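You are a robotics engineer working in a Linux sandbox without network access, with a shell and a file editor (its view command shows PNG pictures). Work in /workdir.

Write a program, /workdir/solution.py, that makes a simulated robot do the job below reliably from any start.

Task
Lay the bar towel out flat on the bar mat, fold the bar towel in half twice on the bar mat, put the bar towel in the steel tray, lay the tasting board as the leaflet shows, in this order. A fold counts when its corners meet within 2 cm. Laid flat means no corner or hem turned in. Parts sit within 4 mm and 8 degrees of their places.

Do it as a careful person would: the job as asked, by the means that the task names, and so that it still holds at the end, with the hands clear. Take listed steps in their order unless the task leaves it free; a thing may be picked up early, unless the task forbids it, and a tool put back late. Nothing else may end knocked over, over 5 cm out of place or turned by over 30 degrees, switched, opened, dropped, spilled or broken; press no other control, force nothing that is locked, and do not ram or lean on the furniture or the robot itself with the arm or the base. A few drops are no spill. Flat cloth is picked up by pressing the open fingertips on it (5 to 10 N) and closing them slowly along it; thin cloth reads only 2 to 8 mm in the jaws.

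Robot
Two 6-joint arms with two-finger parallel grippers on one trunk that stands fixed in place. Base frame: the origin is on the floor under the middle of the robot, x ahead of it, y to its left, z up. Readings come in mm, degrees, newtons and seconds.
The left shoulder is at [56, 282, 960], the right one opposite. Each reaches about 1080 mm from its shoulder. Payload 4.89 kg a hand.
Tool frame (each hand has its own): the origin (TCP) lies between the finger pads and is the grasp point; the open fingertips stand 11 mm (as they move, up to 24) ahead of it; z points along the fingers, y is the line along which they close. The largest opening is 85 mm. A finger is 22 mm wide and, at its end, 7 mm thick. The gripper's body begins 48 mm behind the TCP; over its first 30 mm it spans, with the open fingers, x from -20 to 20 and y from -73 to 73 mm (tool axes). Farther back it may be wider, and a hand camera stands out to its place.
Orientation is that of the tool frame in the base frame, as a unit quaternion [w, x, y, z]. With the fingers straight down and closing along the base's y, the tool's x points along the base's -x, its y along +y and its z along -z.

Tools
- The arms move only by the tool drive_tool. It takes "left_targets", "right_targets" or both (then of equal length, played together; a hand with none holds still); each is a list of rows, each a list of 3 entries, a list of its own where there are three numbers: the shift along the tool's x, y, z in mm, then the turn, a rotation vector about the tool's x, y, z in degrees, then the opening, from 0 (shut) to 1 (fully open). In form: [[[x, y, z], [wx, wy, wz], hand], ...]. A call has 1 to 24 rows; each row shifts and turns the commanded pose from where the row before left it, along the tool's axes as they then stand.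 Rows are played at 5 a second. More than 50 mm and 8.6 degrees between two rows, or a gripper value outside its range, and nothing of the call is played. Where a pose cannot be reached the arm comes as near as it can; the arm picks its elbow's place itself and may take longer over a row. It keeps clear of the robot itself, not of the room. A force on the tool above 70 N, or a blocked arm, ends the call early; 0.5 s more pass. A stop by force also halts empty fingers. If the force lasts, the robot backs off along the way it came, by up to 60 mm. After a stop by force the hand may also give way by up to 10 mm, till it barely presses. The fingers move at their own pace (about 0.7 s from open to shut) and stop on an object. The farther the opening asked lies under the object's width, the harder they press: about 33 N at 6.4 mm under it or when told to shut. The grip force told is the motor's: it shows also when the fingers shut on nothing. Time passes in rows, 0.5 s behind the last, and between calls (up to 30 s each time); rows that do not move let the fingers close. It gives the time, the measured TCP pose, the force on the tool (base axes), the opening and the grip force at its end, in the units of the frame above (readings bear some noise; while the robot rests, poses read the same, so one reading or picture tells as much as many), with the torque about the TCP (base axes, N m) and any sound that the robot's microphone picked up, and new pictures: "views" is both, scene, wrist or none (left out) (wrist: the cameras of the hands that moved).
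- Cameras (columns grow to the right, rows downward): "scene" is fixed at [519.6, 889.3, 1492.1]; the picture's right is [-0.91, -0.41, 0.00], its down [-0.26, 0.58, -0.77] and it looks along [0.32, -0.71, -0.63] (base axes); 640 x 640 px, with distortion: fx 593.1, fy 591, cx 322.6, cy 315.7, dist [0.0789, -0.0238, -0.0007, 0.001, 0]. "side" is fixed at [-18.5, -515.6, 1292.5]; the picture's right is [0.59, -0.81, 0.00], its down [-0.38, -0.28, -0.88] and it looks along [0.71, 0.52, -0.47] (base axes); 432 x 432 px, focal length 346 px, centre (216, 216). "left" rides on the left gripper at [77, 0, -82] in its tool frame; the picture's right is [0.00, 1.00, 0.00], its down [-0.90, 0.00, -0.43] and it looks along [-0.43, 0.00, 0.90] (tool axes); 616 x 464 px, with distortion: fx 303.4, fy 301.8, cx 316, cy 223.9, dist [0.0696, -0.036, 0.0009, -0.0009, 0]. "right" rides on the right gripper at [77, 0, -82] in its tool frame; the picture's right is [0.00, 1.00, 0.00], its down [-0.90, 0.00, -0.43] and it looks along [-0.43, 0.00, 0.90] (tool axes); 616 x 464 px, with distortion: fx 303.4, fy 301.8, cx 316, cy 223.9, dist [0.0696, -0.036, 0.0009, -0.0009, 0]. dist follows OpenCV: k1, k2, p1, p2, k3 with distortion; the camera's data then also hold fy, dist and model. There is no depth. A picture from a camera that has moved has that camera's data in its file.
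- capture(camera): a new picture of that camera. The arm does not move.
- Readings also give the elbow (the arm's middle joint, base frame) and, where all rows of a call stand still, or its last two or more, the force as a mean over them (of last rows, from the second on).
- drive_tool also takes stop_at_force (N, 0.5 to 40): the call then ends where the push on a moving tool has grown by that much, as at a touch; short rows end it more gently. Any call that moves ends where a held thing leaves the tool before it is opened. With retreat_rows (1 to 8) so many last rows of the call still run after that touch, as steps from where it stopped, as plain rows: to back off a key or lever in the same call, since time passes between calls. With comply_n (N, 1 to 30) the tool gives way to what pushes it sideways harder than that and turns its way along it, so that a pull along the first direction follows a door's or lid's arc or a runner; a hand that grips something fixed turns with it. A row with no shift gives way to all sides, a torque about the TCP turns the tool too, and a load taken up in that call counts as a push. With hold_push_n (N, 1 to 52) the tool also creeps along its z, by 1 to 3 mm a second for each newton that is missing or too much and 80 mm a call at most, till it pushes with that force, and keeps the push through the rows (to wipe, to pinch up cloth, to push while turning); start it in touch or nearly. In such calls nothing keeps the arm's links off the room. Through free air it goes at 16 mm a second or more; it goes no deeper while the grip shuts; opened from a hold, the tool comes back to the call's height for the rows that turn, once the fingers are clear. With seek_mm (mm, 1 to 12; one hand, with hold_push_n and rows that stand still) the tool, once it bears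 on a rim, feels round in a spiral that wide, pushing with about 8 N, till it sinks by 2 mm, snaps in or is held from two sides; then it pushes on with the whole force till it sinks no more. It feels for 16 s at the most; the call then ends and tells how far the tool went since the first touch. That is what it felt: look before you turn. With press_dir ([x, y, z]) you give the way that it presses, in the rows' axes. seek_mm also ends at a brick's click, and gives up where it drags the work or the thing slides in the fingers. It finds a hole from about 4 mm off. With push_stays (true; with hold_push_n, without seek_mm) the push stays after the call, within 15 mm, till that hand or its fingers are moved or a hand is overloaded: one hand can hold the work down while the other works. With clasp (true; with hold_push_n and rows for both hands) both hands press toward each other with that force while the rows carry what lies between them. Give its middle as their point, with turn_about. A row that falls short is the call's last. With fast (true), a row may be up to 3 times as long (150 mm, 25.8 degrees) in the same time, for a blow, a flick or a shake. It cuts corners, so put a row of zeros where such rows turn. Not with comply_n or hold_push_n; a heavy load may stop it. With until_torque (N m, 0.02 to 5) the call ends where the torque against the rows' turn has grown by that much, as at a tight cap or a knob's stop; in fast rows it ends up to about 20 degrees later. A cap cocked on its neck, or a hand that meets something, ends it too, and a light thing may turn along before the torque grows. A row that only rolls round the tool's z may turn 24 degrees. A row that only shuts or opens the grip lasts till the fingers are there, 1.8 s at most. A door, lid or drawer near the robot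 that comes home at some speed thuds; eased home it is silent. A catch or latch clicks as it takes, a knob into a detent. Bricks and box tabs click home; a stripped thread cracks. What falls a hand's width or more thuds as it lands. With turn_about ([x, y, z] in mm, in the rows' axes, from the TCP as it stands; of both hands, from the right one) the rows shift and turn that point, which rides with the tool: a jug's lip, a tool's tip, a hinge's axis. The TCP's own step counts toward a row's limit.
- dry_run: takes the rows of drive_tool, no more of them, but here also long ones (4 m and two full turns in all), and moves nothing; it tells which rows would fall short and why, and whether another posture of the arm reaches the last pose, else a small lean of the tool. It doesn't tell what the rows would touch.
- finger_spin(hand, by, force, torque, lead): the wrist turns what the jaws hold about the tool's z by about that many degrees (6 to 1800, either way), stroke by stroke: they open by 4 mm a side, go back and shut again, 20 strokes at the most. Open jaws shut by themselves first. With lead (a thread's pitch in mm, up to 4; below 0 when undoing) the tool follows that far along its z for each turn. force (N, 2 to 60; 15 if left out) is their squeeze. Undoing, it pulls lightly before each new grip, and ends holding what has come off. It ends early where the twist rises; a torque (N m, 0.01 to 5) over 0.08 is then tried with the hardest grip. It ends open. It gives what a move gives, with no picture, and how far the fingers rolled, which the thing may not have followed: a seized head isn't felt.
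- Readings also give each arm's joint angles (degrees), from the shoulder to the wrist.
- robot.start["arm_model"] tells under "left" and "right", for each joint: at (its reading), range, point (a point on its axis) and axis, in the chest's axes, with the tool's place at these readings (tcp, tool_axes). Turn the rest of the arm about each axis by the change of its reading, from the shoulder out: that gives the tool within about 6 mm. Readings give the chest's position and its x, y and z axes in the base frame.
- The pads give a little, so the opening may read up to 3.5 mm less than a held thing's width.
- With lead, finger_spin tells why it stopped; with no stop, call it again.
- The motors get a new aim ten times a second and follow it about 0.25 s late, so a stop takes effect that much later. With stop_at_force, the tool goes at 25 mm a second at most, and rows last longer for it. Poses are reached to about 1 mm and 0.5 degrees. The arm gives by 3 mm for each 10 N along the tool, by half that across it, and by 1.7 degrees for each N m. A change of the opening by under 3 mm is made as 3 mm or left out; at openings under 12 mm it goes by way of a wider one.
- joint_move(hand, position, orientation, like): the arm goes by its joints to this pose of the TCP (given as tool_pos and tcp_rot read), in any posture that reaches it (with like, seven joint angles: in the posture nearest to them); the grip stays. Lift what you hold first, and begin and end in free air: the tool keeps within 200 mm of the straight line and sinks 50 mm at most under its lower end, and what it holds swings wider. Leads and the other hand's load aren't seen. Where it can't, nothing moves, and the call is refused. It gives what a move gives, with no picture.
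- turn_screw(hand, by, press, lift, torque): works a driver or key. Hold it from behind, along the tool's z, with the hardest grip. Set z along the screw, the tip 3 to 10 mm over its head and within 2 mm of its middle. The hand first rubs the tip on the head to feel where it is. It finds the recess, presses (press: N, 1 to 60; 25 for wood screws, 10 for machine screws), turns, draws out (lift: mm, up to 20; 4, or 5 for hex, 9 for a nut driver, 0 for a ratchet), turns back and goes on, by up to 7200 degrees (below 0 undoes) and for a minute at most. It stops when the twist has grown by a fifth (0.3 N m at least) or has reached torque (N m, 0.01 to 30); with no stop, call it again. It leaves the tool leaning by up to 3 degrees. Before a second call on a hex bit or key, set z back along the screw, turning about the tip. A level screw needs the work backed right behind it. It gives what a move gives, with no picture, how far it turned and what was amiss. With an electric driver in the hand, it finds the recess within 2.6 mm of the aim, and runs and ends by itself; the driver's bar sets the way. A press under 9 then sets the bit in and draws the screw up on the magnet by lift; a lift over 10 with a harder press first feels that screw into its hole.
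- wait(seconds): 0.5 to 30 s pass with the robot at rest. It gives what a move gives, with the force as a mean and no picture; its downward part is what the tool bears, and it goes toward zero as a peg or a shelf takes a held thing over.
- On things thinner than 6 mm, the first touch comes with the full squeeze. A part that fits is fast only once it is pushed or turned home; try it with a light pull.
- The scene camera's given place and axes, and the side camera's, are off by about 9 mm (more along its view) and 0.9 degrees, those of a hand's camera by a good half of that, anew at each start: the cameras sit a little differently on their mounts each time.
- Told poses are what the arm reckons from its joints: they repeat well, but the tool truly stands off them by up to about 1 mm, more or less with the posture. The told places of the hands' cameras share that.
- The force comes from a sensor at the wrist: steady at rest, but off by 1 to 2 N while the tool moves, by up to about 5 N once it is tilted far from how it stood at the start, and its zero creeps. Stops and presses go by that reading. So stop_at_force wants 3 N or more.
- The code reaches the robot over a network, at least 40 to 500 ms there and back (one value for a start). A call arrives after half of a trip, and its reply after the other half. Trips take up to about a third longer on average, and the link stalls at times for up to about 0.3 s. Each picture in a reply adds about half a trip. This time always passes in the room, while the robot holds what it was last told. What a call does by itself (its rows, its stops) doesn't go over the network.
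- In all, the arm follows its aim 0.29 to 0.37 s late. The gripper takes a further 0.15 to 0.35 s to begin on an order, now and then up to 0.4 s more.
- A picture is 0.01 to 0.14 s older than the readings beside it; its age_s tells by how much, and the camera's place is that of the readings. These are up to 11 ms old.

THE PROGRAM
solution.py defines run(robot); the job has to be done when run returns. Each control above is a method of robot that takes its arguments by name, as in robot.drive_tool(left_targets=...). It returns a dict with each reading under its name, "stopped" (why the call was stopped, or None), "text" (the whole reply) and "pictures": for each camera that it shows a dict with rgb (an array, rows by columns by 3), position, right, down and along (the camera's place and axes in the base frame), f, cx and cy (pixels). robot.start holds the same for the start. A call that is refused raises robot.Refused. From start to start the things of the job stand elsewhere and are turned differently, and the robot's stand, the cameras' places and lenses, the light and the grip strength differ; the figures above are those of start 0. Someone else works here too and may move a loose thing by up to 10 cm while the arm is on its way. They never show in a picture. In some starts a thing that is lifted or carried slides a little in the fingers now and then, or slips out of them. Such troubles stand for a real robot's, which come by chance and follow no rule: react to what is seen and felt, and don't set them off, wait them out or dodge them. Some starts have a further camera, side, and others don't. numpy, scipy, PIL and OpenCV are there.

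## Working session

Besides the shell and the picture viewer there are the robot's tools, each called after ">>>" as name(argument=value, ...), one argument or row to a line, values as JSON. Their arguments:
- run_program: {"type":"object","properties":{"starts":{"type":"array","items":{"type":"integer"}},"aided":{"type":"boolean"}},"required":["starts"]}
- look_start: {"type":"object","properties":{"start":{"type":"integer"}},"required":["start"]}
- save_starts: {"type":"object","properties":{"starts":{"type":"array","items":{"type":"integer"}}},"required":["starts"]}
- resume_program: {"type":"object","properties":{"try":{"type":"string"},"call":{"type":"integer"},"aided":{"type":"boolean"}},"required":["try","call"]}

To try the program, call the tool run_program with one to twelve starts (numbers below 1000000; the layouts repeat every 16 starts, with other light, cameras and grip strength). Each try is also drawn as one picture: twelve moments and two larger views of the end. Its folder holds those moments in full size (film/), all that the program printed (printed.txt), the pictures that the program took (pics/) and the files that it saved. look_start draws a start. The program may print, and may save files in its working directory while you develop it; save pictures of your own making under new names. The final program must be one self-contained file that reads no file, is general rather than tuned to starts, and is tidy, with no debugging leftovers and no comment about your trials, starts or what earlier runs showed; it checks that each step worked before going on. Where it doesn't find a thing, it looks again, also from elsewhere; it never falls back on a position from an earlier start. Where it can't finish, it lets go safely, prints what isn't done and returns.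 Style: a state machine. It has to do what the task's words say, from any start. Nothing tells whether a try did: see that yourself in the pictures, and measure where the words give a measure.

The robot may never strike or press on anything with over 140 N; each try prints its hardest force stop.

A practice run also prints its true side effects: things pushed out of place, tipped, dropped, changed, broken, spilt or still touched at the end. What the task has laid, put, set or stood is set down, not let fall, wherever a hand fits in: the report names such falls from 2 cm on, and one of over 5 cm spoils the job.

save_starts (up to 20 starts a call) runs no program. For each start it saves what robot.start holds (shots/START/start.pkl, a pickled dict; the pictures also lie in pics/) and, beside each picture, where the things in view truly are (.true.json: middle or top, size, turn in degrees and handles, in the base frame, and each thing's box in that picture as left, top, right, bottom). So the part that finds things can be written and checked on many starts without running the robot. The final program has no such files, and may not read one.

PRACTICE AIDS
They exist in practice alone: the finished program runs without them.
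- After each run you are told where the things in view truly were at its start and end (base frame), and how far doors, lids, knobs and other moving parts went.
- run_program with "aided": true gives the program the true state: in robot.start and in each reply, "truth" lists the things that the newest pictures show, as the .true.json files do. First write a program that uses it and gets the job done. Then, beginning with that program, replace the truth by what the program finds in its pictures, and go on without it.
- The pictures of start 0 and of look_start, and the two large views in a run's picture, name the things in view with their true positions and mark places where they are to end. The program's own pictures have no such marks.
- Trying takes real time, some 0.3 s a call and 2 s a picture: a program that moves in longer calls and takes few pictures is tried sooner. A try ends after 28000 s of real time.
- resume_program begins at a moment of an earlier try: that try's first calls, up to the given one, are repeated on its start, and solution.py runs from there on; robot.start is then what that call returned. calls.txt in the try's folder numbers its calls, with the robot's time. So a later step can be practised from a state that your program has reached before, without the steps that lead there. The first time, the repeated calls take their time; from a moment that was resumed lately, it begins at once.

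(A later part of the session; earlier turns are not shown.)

>>> run_program(
  starts=[72,73,74,75,76,77,78,79,80,81,82,83],
  aided=true,
)

```text
start 72: the program ran to its end; ended at 551 s after 159 calls; force stops 0; side effects: none; picture: runs/030_start72/film.png
truly, at the start (base frame, mm): bar towel middle [945.0, -341.0, 761.0], its own corners [[885.0, -362.0, 741.0], [950.0, -431.0, 759.0], [985.0, -422.0, 744.0], [872.0, -274.0, 741.0]], 20% lying open; bar mat top [800.0, -10.0, 744.0], turned -90.0 degrees; towel tray top [725.0, -375.0, 744.0], turned -90.0 degrees; yellow taster glass middle [902.0, 334.0, 776.0], turned -111.0 degrees; yellow name block middle [793.0, 395.0, 756.0], turned -84.0 degrees; red taster glass middle [935.0, 518.0, 776.0], turned -68.0 degrees; red name block middle [787.0, 236.0, 756.0], turned -101.0 degrees; black taster glass middle [944.0, 226.0, 776.0], turned -124.0 degrees; black name block middle [898.0, 432.0, 756.0], turned -110.0 degrees; blue taster glass middle [967.0, 418.0, 776.0], turned -104.0 degrees; blue name block middle [838.0, 288.0, 756.0], turned -87.0 degrees; tasting board middle [705.0, 370.0, 755.0], turned -90.0 degrees; steel tray middle [725.0, -375.0, 751.0], turned -90.0 degrees
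truly, at the end (base frame, mm): bar towel middle [797.0, -24.0, 746.0], its own corners [[959.0, -157.0, 745.0], [949.0, 82.0, 756.0], [632.0, 111.0, 745.0], [625.0, -148.0, 745.0]], 99% lying open; bar mat top [800.0, -10.0, 744.0], turned -90.0 degrees; towel tray top [725.0, -375.0, 744.0], turned -90.0 degrees; yellow taster glass middle [902.0, 334.0, 776.0], turned -111.0 degrees; yellow name block middle [793.0, 395.0, 756.0], turned -84.0 degrees; red taster glass middle [935.0, 518.0, 776.0], turned -68.0 degrees; red name block middle [787.0, 236.0, 756.0], turned -101.0 degrees; black taster glass middle [944.0, 226.0, 776.0], turned -124.0 degrees; black name block middle [898.0, 432.0, 756.0], turned -110.0 degrees; blue taster glass middle [967.0, 418.0, 776.0], turned -104.0 degrees; blue name block middle [838.0, 288.0, 756.0], turned -87.0 degrees

start 73: the program ran to its end; ended at 531 s after 156 calls; force stops 0; side effects: none; picture: runs/030_start73/film.png
truly, at the start (base frame, mm): bar towel middle [945.0, -341.0, 761.0], its own corners [[885.0, -362.0, 741.0], [950.0, -431.0, 759.0], [985.0, -422.0, 744.0], [872.0, -274.0, 741.0]], 20% lying open; bar mat top [800.0, -10.0, 744.0], turned -90.0 degrees; towel tray top [725.0, -375.0, 744.0], turned -90.0 degrees; yellow taster glass middle [965.0, 345.0, 776.0], turned -90.0 degrees; yellow name block middle [889.0, 340.0, 756.0], turned -70.0 degrees; red taster glass middle [944.0, 523.0, 776.0], turned -81.0 degrees; red name block middle [803.0, 252.0, 756.0], turned -75.0 degrees; black taster glass middle [879.0, 237.0, 776.0], turned -52.0 degrees; black name block middle [890.0, 406.0, 756.0], turned -126.0 degrees; blue taster glass middle [970.0,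 414.0, 776.0], turned -100.0 degrees; blue name block middle [818.0, 314.0, 756.0], turned -124.0 degrees; tasting board middle [705.0, 370.0, 755.0], turned -90.0 degrees; steel tray middle [725.0, -375.0, 751.0], turned -90.0 degrees
truly, at the end (base frame, mm): bar towel middle [875.0, 16.0, 752.0], its own corners [[873.0, -193.0, 751.0], [802.0, 11.0, 745.0], [921.0, 177.0, 745.0], [763.0, 64.0, 758.0]], 35% lying open; bar mat top [800.0, -10.0, 744.0], turned -90.0 degrees; towel tray top [725.0, -375.0, 744.0], turned -90.0 degrees; yellow taster glass middle [965.0, 345.0, 776.0], turned -90.0 degrees; yellow name block middle [889.0, 340.0, 756.0], turned -70.0 degrees; red taster glass middle [944.0, 523.0, 776.0], turned -81.0 degrees; red name block middle [803.0, 252.0, 756.0], turned -75.0 degrees; black taster glass middle [879.0, 237.0, 776.0], turned -52.0 degrees; black name block middle [890.0, 406.0, 756.0], turned -126.0 degrees; blue taster glass middle [970.0, 414.0, 776.0], turned -100.0 degrees; blue name block middle [818.0, 314.0, 756.0], turned -124.0 degrees

start 74: the program ran to its end; ended at 331 s after 97 calls; force stops 0; side effects: none; picture: runs/030_start74/film.png
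truly, at the start (base frame, mm): bar towel middle [945.0, -341.0, 761.0], its own corners [[885.0, -362.0, 741.0], [950.0, -431.0, 759.0], [985.0, -422.0, 744.0], [872.0, -274.0, 741.0]], 20% lying open; bar mat top [800.0, -10.0, 744.0], turned -90.0 degrees; towel tray top [725.0, -375.0, 744.0], turned -90.0 degrees; yellow taster glass middle [900.0, 346.0, 776.0], turned -101.0 degrees; yellow name block middle [801.0, 421.0, 756.0], turned -84.0 degrees; red taster glass middle [908.0, 506.0, 776.0], turned -63.0 degrees; red name block middle [789.0, 228.0, 756.0], turned -92.0 degrees; black taster glass middle [902.0, 275.0, 776.0], turned -85.0 degrees; black name block middle [835.0, 509.0, 756.0], turned -66.0 degrees; blue taster glass middle [881.0, 413.0, 776.0], turned -88.0 degrees; blue name block middle [801.0, 350.0, 756.0], turned -64.0 degrees; tasting board middle [705.0, 370.0, 755.0], turned -90.0 degrees; steel tray middle [725.0, -375.0, 751.0], turned -90.0 degrees
truly, at the end (base frame, mm): bar towel middle [724.0, -373.0, 753.0], its own corners [[682.0, -291.0, 768.0], [675.0, -289.0, 745.0], [663.0, -312.0, 750.0], [676.0, -295.0, 759.0]], 24% lying open; bar mat top [800.0, -10.0, 744.0], turned -90.0 degrees; towel tray top [725.0, -375.0, 744.0], turned -90.0 degrees; yellow taster glass middle [900.0, 346.0, 776.0], turned -101.0 degrees; yellow name block middle [801.0, 421.0, 756.0], turned -84.0 degrees; red taster glass middle [908.0, 506.0, 776.0], turned -63.0 degrees; red name block middle [789.0, 228.0, 756.0], turned -92.0 degrees; black taster glass middle [902.0, 275.0, 776.0], turned -85.0 degrees; black name block middle [835.0, 509.0, 756.0], turned -66.0 degrees; blue taster glass middle [881.0, 413.0, 776.0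], turned -88.0 degrees; blue name block middle [801.0, 350.0, 756.0], turned -64.0 degrees

start 75: the program ran to its end; ended at 564 s after 156 calls; force stops 0; side effects: none; picture: runs/030_start75/film.png
truly, at the start (base frame, mm): bar towel middle [945.0, -341.0, 761.0], its own corners [[885.0, -362.0, 741.0], [950.0, -431.0, 759.0], [985.0, -422.0, 744.0], [872.0, -274.0, 741.0]], 20% lying open; bar mat top [800.0, -10.0, 744.0], turned -90.0 degrees; towel tray top [725.0, -375.0, 744.0], turned -90.0 degrees; yellow taster glass middle [890.0, 323.0, 776.0], turned -86.0 degrees; yellow name block middle [952.0, 323.0, 756.0], turned -68.0 degrees; red taster glass middle [838.0, 567.0, 776.0], turned -100.0 degrees; red name block middle [809.0, 259.0, 756.0], turned -129.0 degrees; black taster glass middle [875.0, 251.0, 776.0], turned -87.0 degrees; black name block middle [826.0, 446.0, 756.0], turned -64.0 degrees; blue taster glass middle [918.0, 409.0, 776.0], turned -62.0 degrees; blue name block middle [930.0, 240.0, 756.0], turned -91.0 degrees; steel tray middle [725.0, -375.0, 751.0], turned -90.0 degrees
truly, at the end (base frame, mm): bar towel middle [724.0, -374.0, 752.0], its own corners [[680.0, -297.0, 769.0], [670.0, -308.0, 745.0], [685.0, -293.0, 768.0], [677.0, -310.0, 770.0]], 25% lying open; bar mat top [800.0, -10.0, 744.0], turned -90.0 degrees; towel tray top [725.0, -375.0, 744.0], turned -90.0 degrees; yellow taster glass middle [890.0, 323.0, 776.0], turned -86.0 degrees; yellow name block middle [952.0, 323.0, 756.0], turned -68.0 degrees; red taster glass middle [838.0, 567.0, 776.0], turned -100.0 degrees; red name block middle [809.0, 259.0, 756.0], turned -129.0 degrees; black taster glass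 middle [875.0, 251.0, 776.0], turned -87.0 degrees; black name block middle [826.0, 446.0, 756.0], turned -64.0 degrees; blue taster glass middle [918.0, 409.0, 776.0], turned -62.0 degrees; blue name block middle [930.0, 240.0, 756.0], turned -91.0 degrees

start 76: the program ran to its end; ended at 410 s after 123 calls; force stops 0; side effects: none; picture: runs/030_start76/film.png
truly, at the start (base frame, mm): bar towel middle [945.0, -341.0, 761.0], its own corners [[885.0, -362.0, 741.0], [950.0, -431.0, 759.0], [985.0, -422.0, 744.0], [872.0, -274.0, 741.0]], 20% lying open; bar mat top [800.0, -10.0, 744.0], turned -90.0 degrees; towel tray top [725.0, -375.0, 744.0], turned -90.0 degrees; yellow taster glass middle [892.0, 340.0, 776.0], turned -98.0 degrees; yellow name block middle [812.0, 401.0, 756.0], turned -74.0 degrees; red taster glass middle [899.0, 512.0, 776.0], turned -95.0 degrees; red name block middle [799.0, 268.0, 756.0], turned -97.0 degrees; black taster glass middle [901.0, 228.0, 776.0], turned -100.0 degrees; black name block middle [821.0, 512.0, 756.0], turned -83.0 degrees; blue taster glass middle [916.0, 428.0, 776.0], turned -101.0 degrees; blue name block middle [801.0, 337.0, 756.0], turned -89.0 degrees; tasting board middle [705.0, 370.0, 755.0], turned -90.0 degrees; steel tray middle [725.0, -375.0, 751.0], turned -90.0 degrees
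truly, at the end (base frame, mm): bar towel middle [672.0, -26.0, 750.0], its own corners [[729.0, -41.0, 763.0], [639.0, 66.0, 745.0], [636.0, 66.0, 749.0], [569.0, 31.0, 730.0]], 30% lying open; bar mat top [800.0, -10.0, 744.0], turned -90.0 degrees; towel tray top [725.0, -375.0, 744.0], turned -90.0 degrees; yellow taster glass middle [892.0, 340.0, 776.0], turned -98.0 degrees; yellow name block middle [812.0, 401.0, 756.0], turned -74.0 degrees; red taster glass middle [899.0, 512.0, 776.0], turned -95.0 degrees; red name block middle [799.0, 268.0, 756.0], turned -97.0 degrees; black taster glass middle [901.0, 228.0, 776.0], turned -100.0 degrees; black name block middle [821.0, 512.0, 756.0], turned -83.0 degrees; blue taster glass middle [916.0, 428.0, 776.0], turned -101.0 degrees; blue name block middle [801.0, 337.0, 756.0], turned -89.0 degrees

start 77: the program ran to its end; ended at 601 s after 175 calls; force stops 0; side effects: none; picture: runs/030_start77/film.png
truly, at the start (base frame, mm): bar towel middle [945.0, -341.0, 761.0], its own corners [[885.0, -362.0, 741.0], [950.0, -431.0, 759.0], [985.0, -422.0, 744.0], [872.0, -274.0, 741.0]], 20% lying open; bar mat top [800.0, -10.0, 744.0], turned -90.0 degrees; towel tray top [725.0, -375.0, 744.0], turned -90.0 degrees; yellow taster glass middle [900.0, 335.0, 776.0], turned -126.0 degrees; yellow name block middle [820.0, 411.0, 756.0], turned -96.0 degrees; red taster glass middle [930.0, 533.0, 776.0], turned -77.0 degrees; red name block middle [791.0, 242.0, 756.0], turned -110.0 degrees; black taster glass middle [901.0, 232.0, 776.0], turned -109.0 degrees; black name block middle [945.0, 445.0, 756.0], turned -102.0 degrees; blue taster glass middle [892.0, 411.0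, 776.0], turned -95.0 degrees; blue name block middle [806.0, 337.0, 756.0], turned -87.0 degrees; tasting board middle [705.0, 370.0, 755.0], turned -90.0 degrees; steel tray middle [725.0, -375.0, 751.0], turned -90.0 degrees
truly, at the end (base frame, mm): bar towel middle [702.0, -13.0, 748.0], its own corners [[667.0, 64.0, 766.0], [637.0, 65.0, 748.0], [636.0, 62.0, 749.0], [640.0, 59.0, 750.0]], 26% lying open; bar mat top [800.0, -10.0, 744.0], turned -90.0 degrees; towel tray top [725.0, -375.0, 744.0], turned -90.0 degrees; yellow taster glass middle [900.0, 335.0, 776.0], turned -126.0 degrees; yellow name block middle [820.0, 411.0, 756.0], turned -96.0 degrees; red taster glass middle [930.0, 533.0, 776.0], turned -77.0 degrees; red name block middle [791.0, 242.0, 756.0], turned -110.0 degrees; black taster glass middle [901.0, 232.0, 776.0], turned -109.0 degrees; black name block middle [945.0, 445.0, 756.0], turned -102.0 degrees; blue taster glass middle [892.0, 411.0, 776.0], turned -95.0 degrees; blue name block middle [806.0, 337.0, 756.0], turned -87.0 degrees

start 78: the program ran to its end; ended at 270 s after 79 calls; force stops 0; side effects: none; picture: runs/030_start78/film.png
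truly, at the start (base frame, mm): bar towel middle [945.0, -341.0, 761.0], its own corners [[885.0, -362.0, 741.0], [950.0, -431.0, 759.0], [985.0, -422.0, 744.0], [872.0, -274.0, 741.0]], 20% lying open; bar mat top [800.0, -10.0, 744.0], turned -90.0 degrees; towel tray top [725.0, -375.0, 744.0], turned -90.0 degrees; yellow taster glass middle [914.0, 320.0, 776.0], turned -91.0 degrees; yellow name block middle [810.0, 396.0, 756.0], turned -79.0 degrees; red taster glass middle [912.0, 545.0, 776.0], turned -81.0 degrees; red name block middle [857.0, 290.0, 756.0], turned -104.0 degrees; black taster glass middle [921.0, 257.0, 776.0], turned -91.0 degrees; black name block middle [795.0, 516.0, 756.0], turned -79.0 degrees; blue taster glass middle [911.0, 400.0, 776.0], turned -94.0 degrees; blue name block middle [808.0, 289.0, 756.0], turned -110.0 degrees; tasting board middle [705.0, 370.0, 755.0], turned -90.0 degrees; steel tray middle [725.0, -375.0, 751.0], turned -90.0 degrees
truly, at the end (base frame, mm): bar towel middle [757.0, 9.0, 753.0], its own corners [[862.0, -33.0, 745.0], [643.0, 65.0, 753.0], [738.0, 154.0, 750.0], [868.0, -42.0, 746.0]], 34% lying open; bar mat top [800.0, -10.0, 744.0], turned -90.0 degrees; towel tray top [725.0, -375.0, 744.0], turned -90.0 degrees; yellow taster glass middle [914.0, 320.0, 776.0], turned -91.0 degrees; yellow name block middle [810.0, 396.0, 756.0], turned -79.0 degrees; red taster glass middle [912.0, 545.0, 776.0], turned -81.0 degrees; red name block middle [857.0, 290.0, 756.0], turned -104.0 degrees; black taster glass middle [921.0, 257.0, 776.0], turned -91.0 degrees; black name block middle [795.0, 516.0, 756.0], turned -79.0 degrees; blue taster glass middle [911.0, 400.0, 776.0], turned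 -94.0 degrees; blue name block middle [808.0, 289.0, 756.0], turned -110.0 degrees; steel tray middle [725.0, -375.0, 751.0], turned -90.0 degrees; tasting board middle [705.0, 370.0, 755.0], turned -90.0 degrees; wheat beer can middle [1145.0, -100.0, 797.0], turned -105.0 degrees; wheat beer can middle [1145.0, -182.0, 797.0], turned -88.0 degrees; amber beer can middle [1145.0, -264.0, 797.0], turned -71.0 degrees

start 79: the program ran to its end; ended at 554 s after 174 calls; force stops 0; side effects: none; picture: runs/030_start79/film.png
truly, at the start (base frame, mm): bar towel middle [945.0, -341.0, 761.0], its own corners [[885.0, -362.0, 741.0], [950.0, -431.0, 759.0], [985.0, -422.0, 744.0], [872.0, -274.0, 741.0]], 20% lying open; bar mat top [800.0, -10.0, 744.0], turned -90.0 degrees; towel tray top [725.0, -375.0, 744.0], turned -90.0 degrees; yellow taster glass middle [975.0, 332.0, 776.0], turned -84.0 degrees; yellow name block middle [953.0, 400.0, 756.0], turned -77.0 degrees; red taster glass middle [845.0, 563.0, 776.0], turned -105.0 degrees; red name block middle [809.0, 262.0, 756.0], turned -86.0 degrees; black taster glass middle [932.0, 251.0, 776.0], turned -113.0 degrees; black name block middle [798.0, 485.0, 756.0], turned -99.0 degrees; blue taster glass middle [881.0, 442.0, 776.0], turned -103.0 degrees; blue name block middle [873.0, 365.0, 756.0], turned -89.0 degrees; tasting board middle [705.0, 370.0, 755.0], turned -90.0 degrees; steel tray middle [725.0, -375.0, 751.0], turned -90.0 degrees
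truly, at the end (base frame, mm): bar towel middle [920.0, -28.0, 752.0], its own corners [[897.0, 120.0, 745.0], [885.0, 97.0, 747.0], [812.0, -175.0, 756.0], [991.0, -121.0, 745.0]], 50% lying open; bar mat top [800.0, -10.0, 744.0], turned -90.0 degrees; towel tray top [725.0, -375.0, 744.0], turned -90.0 degrees; yellow taster glass middle [975.0, 332.0, 776.0], turned -84.0 degrees; yellow name block middle [953.0, 400.0, 756.0], turned -77.0 degrees; red taster glass middle [845.0, 563.0, 776.0], turned -105.0 degrees; red name block middle [809.0, 262.0, 756.0], turned -86.0 degrees; black taster glass middle [932.0, 251.0, 776.0], turned -113.0 degrees; black name block middle [798.0, 485.0, 756.0], turned -99.0 degrees; blue taster glass middle [881.0, 442.0, 776.0], turned -103.0 degrees; blue name block middle [873.0, 365.0, 756.0], turned -89.0 degrees

start 80: the program ran to its end; ended at 562 s after 180 calls; force stops 0; side effects: none; picture: runs/030_start80/film.png
truly, at the start (base frame, mm): bar towel middle [945.0, -341.0, 761.0], its own corners [[885.0, -362.0, 741.0], [950.0, -431.0, 759.0], [985.0, -422.0, 744.0], [872.0, -274.0, 741.0]], 20% lying open; bar mat top [800.0, -10.0, 744.0], turned -90.0 degrees; towel tray top [725.0, -375.0, 744.0], turned -90.0 degrees; yellow taster glass middle [897.0, 330.0, 776.0], turned -69.0 degrees; yellow name block middle [850.0, 413.0, 756.0], turned -92.0 degrees; red taster glass middle [783.0, 565.0, 776.0], turned -75.0 degrees; red name block middle [839.0, 244.0, 756.0], turned -122.0 degrees; black taster glass middle [905.0, 250.0, 776.0], turned -104.0 degrees; black name block middle [809.0, 465.0, 756.0], turned -112.0 degrees; blue taster glass middle [928.0,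 400.0, 776.0], turned -86.0 degrees; blue name block middle [807.0, 364.0, 756.0], turned -97.0 degrees; tasting board middle [705.0, 370.0, 755.0], turned -90.0 degrees
truly, at the end (base frame, mm): bar towel middle [751.0, 9.0, 754.0], its own corners [[688.0, 142.0, 745.0], [859.0, -26.0, 750.0], [862.0, -29.0, 749.0], [638.0, 65.0, 746.0]], 32% lying open; bar mat top [800.0, -10.0, 744.0], turned -90.0 degrees; towel tray top [725.0, -375.0, 744.0], turned -90.0 degrees; yellow taster glass middle [897.0, 330.0, 776.0], turned -69.0 degrees; yellow name block middle [850.0, 413.0, 756.0], turned -92.0 degrees; red taster glass middle [783.0, 565.0, 776.0], turned -75.0 degrees; red name block middle [839.0, 244.0, 756.0], turned -122.0 degrees; black taster glass middle [905.0, 250.0, 776.0], turned -104.0 degrees; black name block middle [809.0, 465.0, 756.0], turned -112.0 degrees; blue taster glass middle [928.0, 400.0, 776.0], turned -86.0 degrees; blue name block middle [807.0, 364.0, 756.0], turned -97.0 degrees; steel tray middle [725.0, -375.0, 751.0], turned -90.0 degrees; tasting board middle [705.0, 370.0, 755.0], turned -90.0 degrees; wheat beer can middle [1145.0, -100.0, 797.0], turned -105.0 degrees; wheat beer can middle [1145.0, -182.0, 797.0], turned -88.0 degrees; amber beer can middle [1145.0, -264.0, 797.0], turned -71.0 degrees

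start 81: the program ran to its end; ended at 364 s after 99 calls; force stops 0; side effects: none; picture: runs/030_start81/film.png
truly, at the start (base frame, mm): bar towel middle [945.0, -341.0, 761.0], its own corners [[885.0, -362.0, 741.0], [950.0, -431.0, 759.0], [985.0, -422.0, 744.0], [872.0, -274.0, 741.0]], 20% lying open; bar mat top [800.0, -10.0, 744.0], turned -90.0 degrees; towel tray top [725.0, -375.0, 744.0], turned -90.0 degrees; yellow taster glass middle [930.0, 329.0, 776.0], turned -81.0 degrees; yellow name block middle [849.0, 390.0, 756.0], turned -112.0 degrees; red taster glass middle [944.0, 486.0, 776.0], turned -79.0 degrees; red name block middle [800.0, 247.0, 756.0], turned -99.0 degrees; black taster glass middle [954.0, 247.0, 776.0], turned -100.0 degrees; black name block middle [843.0, 460.0, 756.0], turned -49.0 degrees; blue taster glass middle [951.0, 413.0, 776.0], turned -109.0 degrees; blue name block middle [820.0, 312.0, 756.0], turned -109.0 degrees; steel tray middle [725.0, -375.0, 751.0], turned -90.0 degrees
truly, at the end (base frame, mm): bar towel middle [758.0, 11.0, 753.0], its own corners [[865.0, -29.0, 745.0], [643.0, 66.0, 749.0], [736.0, 147.0, 745.0], [869.0, -37.0, 745.0]], 32% lying open; bar mat top [800.0, -10.0, 744.0], turned -90.0 degrees; towel tray top [725.0, -375.0, 744.0], turned -90.0 degrees; yellow taster glass middle [930.0, 329.0, 776.0], turned -81.0 degrees; yellow name block middle [849.0, 390.0, 756.0], turned -112.0 degrees; red taster glass middle [944.0, 486.0, 776.0], turned -79.0 degrees; red name block middle [800.0, 247.0, 756.0], turned -99.0 degrees; black taster glass middle [954.0, 247.0, 776.0], turned -100.0 degrees; black name block middle [843.0, 460.0, 756.0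], turned -49.0 degrees; blue taster glass middle [951.0, 413.0, 776.0], turned -109.0 degrees; blue name block middle [820.0, 312.0, 756.0], turned -109.0 degrees; steel tray middle [725.0, -375.0, 751.0], turned -90.0 degrees; tasting board middle [705.0, 370.0, 755.0], turned -90.0 degrees; wheat beer can middle [1145.0, -100.0, 797.0], turned -105.0 degrees; wheat beer can middle [1145.0, -182.0, 797.0], turned -88.0 degrees; amber beer can middle [1145.0, -264.0, 797.0], turned -71.0 degrees

start 82: the program ran to its end; ended at 369 s after 112 calls; force stops 0; side effects: none; picture: runs/030_start82/film.png
truly, at the start (base frame, mm): bar towel middle [945.0, -341.0, 761.0], its own corners [[885.0, -362.0, 741.0], [950.0, -431.0, 759.0], [985.0, -422.0, 744.0], [872.0, -274.0, 741.0]], 20% lying open; bar mat top [800.0, -10.0, 744.0], turned -90.0 degrees; towel tray top [725.0, -375.0, 744.0], turned -90.0 degrees; yellow taster glass middle [902.0, 350.0, 776.0], turned -88.0 degrees; yellow name block middle [817.0, 400.0, 756.0], turned -75.0 degrees; red taster glass middle [800.0, 558.0, 776.0], turned -74.0 degrees; red name block middle [821.0, 246.0, 756.0], turned -89.0 degrees; black taster glass middle [891.0, 227.0, 776.0], turned -83.0 degrees; black name block middle [826.0, 482.0, 756.0], turned -92.0 degrees; blue taster glass middle [891.0, 470.0, 776.0], turned -103.0 degrees; blue name block middle [794.0, 323.0, 756.0], turned -101.0 degrees; tasting board middle [705.0, 370.0, 755.0], turned -90.0 degrees; steel tray middle [725.0, -375.0, 751.0], turned -90.0 degrees
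truly, at the end (base frame, mm): bar towel middle [725.0, -372.0, 749.0], its own corners [[690.0, -294.0, 778.0], [687.0, -298.0, 745.0], [674.0, -290.0, 750.0], [676.0, -291.0, 753.0]], 25% lying open; bar mat top [800.0, -10.0, 744.0], turned -90.0 degrees; towel tray top [725.0, -375.0, 744.0], turned -90.0 degrees; yellow taster glass middle [902.0, 350.0, 776.0], turned -88.0 degrees; yellow name block middle [817.0, 400.0, 756.0], turned -75.0 degrees; red taster glass middle [800.0, 558.0, 776.0], turned -74.0 degrees; red name block middle [821.0, 246.0, 756.0], turned -89.0 degrees; black taster glass middle [891.0, 227.0, 776.0], turned -83.0 degrees; black name block middle [826.0, 482.0, 756.0], turned -92.0 degrees; blue taster glass middle [891.0, 470.0, 776.0], turned -103.0 degrees; blue name block middle [794.0, 323.0, 756.0], turned -101.0 degrees

start 83: the program ran to its end; ended at 623 s after 185 calls; force stops 0; side effects: none; picture: runs/030_start83/film.png
truly, at the start (base frame, mm): bar towel middle [945.0, -341.0, 761.0], its own corners [[885.0, -362.0, 741.0], [950.0, -431.0, 759.0], [985.0, -422.0, 744.0], [872.0, -274.0, 741.0]], 20% lying open; bar mat top [800.0, -10.0, 744.0], turned -90.0 degrees; towel tray top [725.0, -375.0, 744.0], turned -90.0 degrees; yellow taster glass middle [871.0, 341.0, 776.0], turned -93.0 degrees; yellow name block middle [929.0, 344.0, 756.0], turned -120.0 degrees; red taster glass middle [891.0, 544.0, 776.0], turned -57.0 degrees; red name block middle [821.0, 230.0, 756.0], turned -93.0 degrees; black taster glass middle [873.0, 248.0, 776.0], turned -84.0 degrees; black name block middle [822.0, 449.0, 756.0], turned -70.0 degrees; blue taster glass middle [908.0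, 436.0, 776.0], turned -66.0 degrees; blue name block middle [804.0, 319.0, 756.0], turned -119.0 degrees; steel tray middle [725.0, -375.0, 751.0], turned -90.0 degrees; tasting board middle [705.0, 370.0, 755.0], turned -90.0 degrees
truly, at the end (base frame, mm): bar towel middle [673.0, -35.0, 750.0], its own corners [[642.0, -229.0, 757.0], [760.0, -97.0, 746.0], [726.0, 148.0, 745.0], [746.0, 59.0, 751.0]], 50% lying open; bar mat top [800.0, -10.0, 744.0], turned -90.0 degrees; towel tray top [725.0, -375.0, 744.0], turned -90.0 degrees; yellow taster glass middle [871.0, 341.0, 776.0], turned -93.0 degrees; yellow name block middle [929.0, 344.0, 756.0], turned -120.0 degrees; red taster glass middle [891.0, 544.0, 776.0], turned -57.0 degrees; red name block middle [821.0, 230.0, 756.0], turned -93.0 degrees; black taster glass middle [873.0, 248.0, 776.0], turned -84.0 degrees; black name block middle [822.0, 449.0, 756.0], turned -70.0 degrees; blue taster glass middle [908.0, 436.0, 776.0], turned -66.0 degrees; blue name block middle [804.0, 319.0, 756.0], turned -119.0 degrees
```

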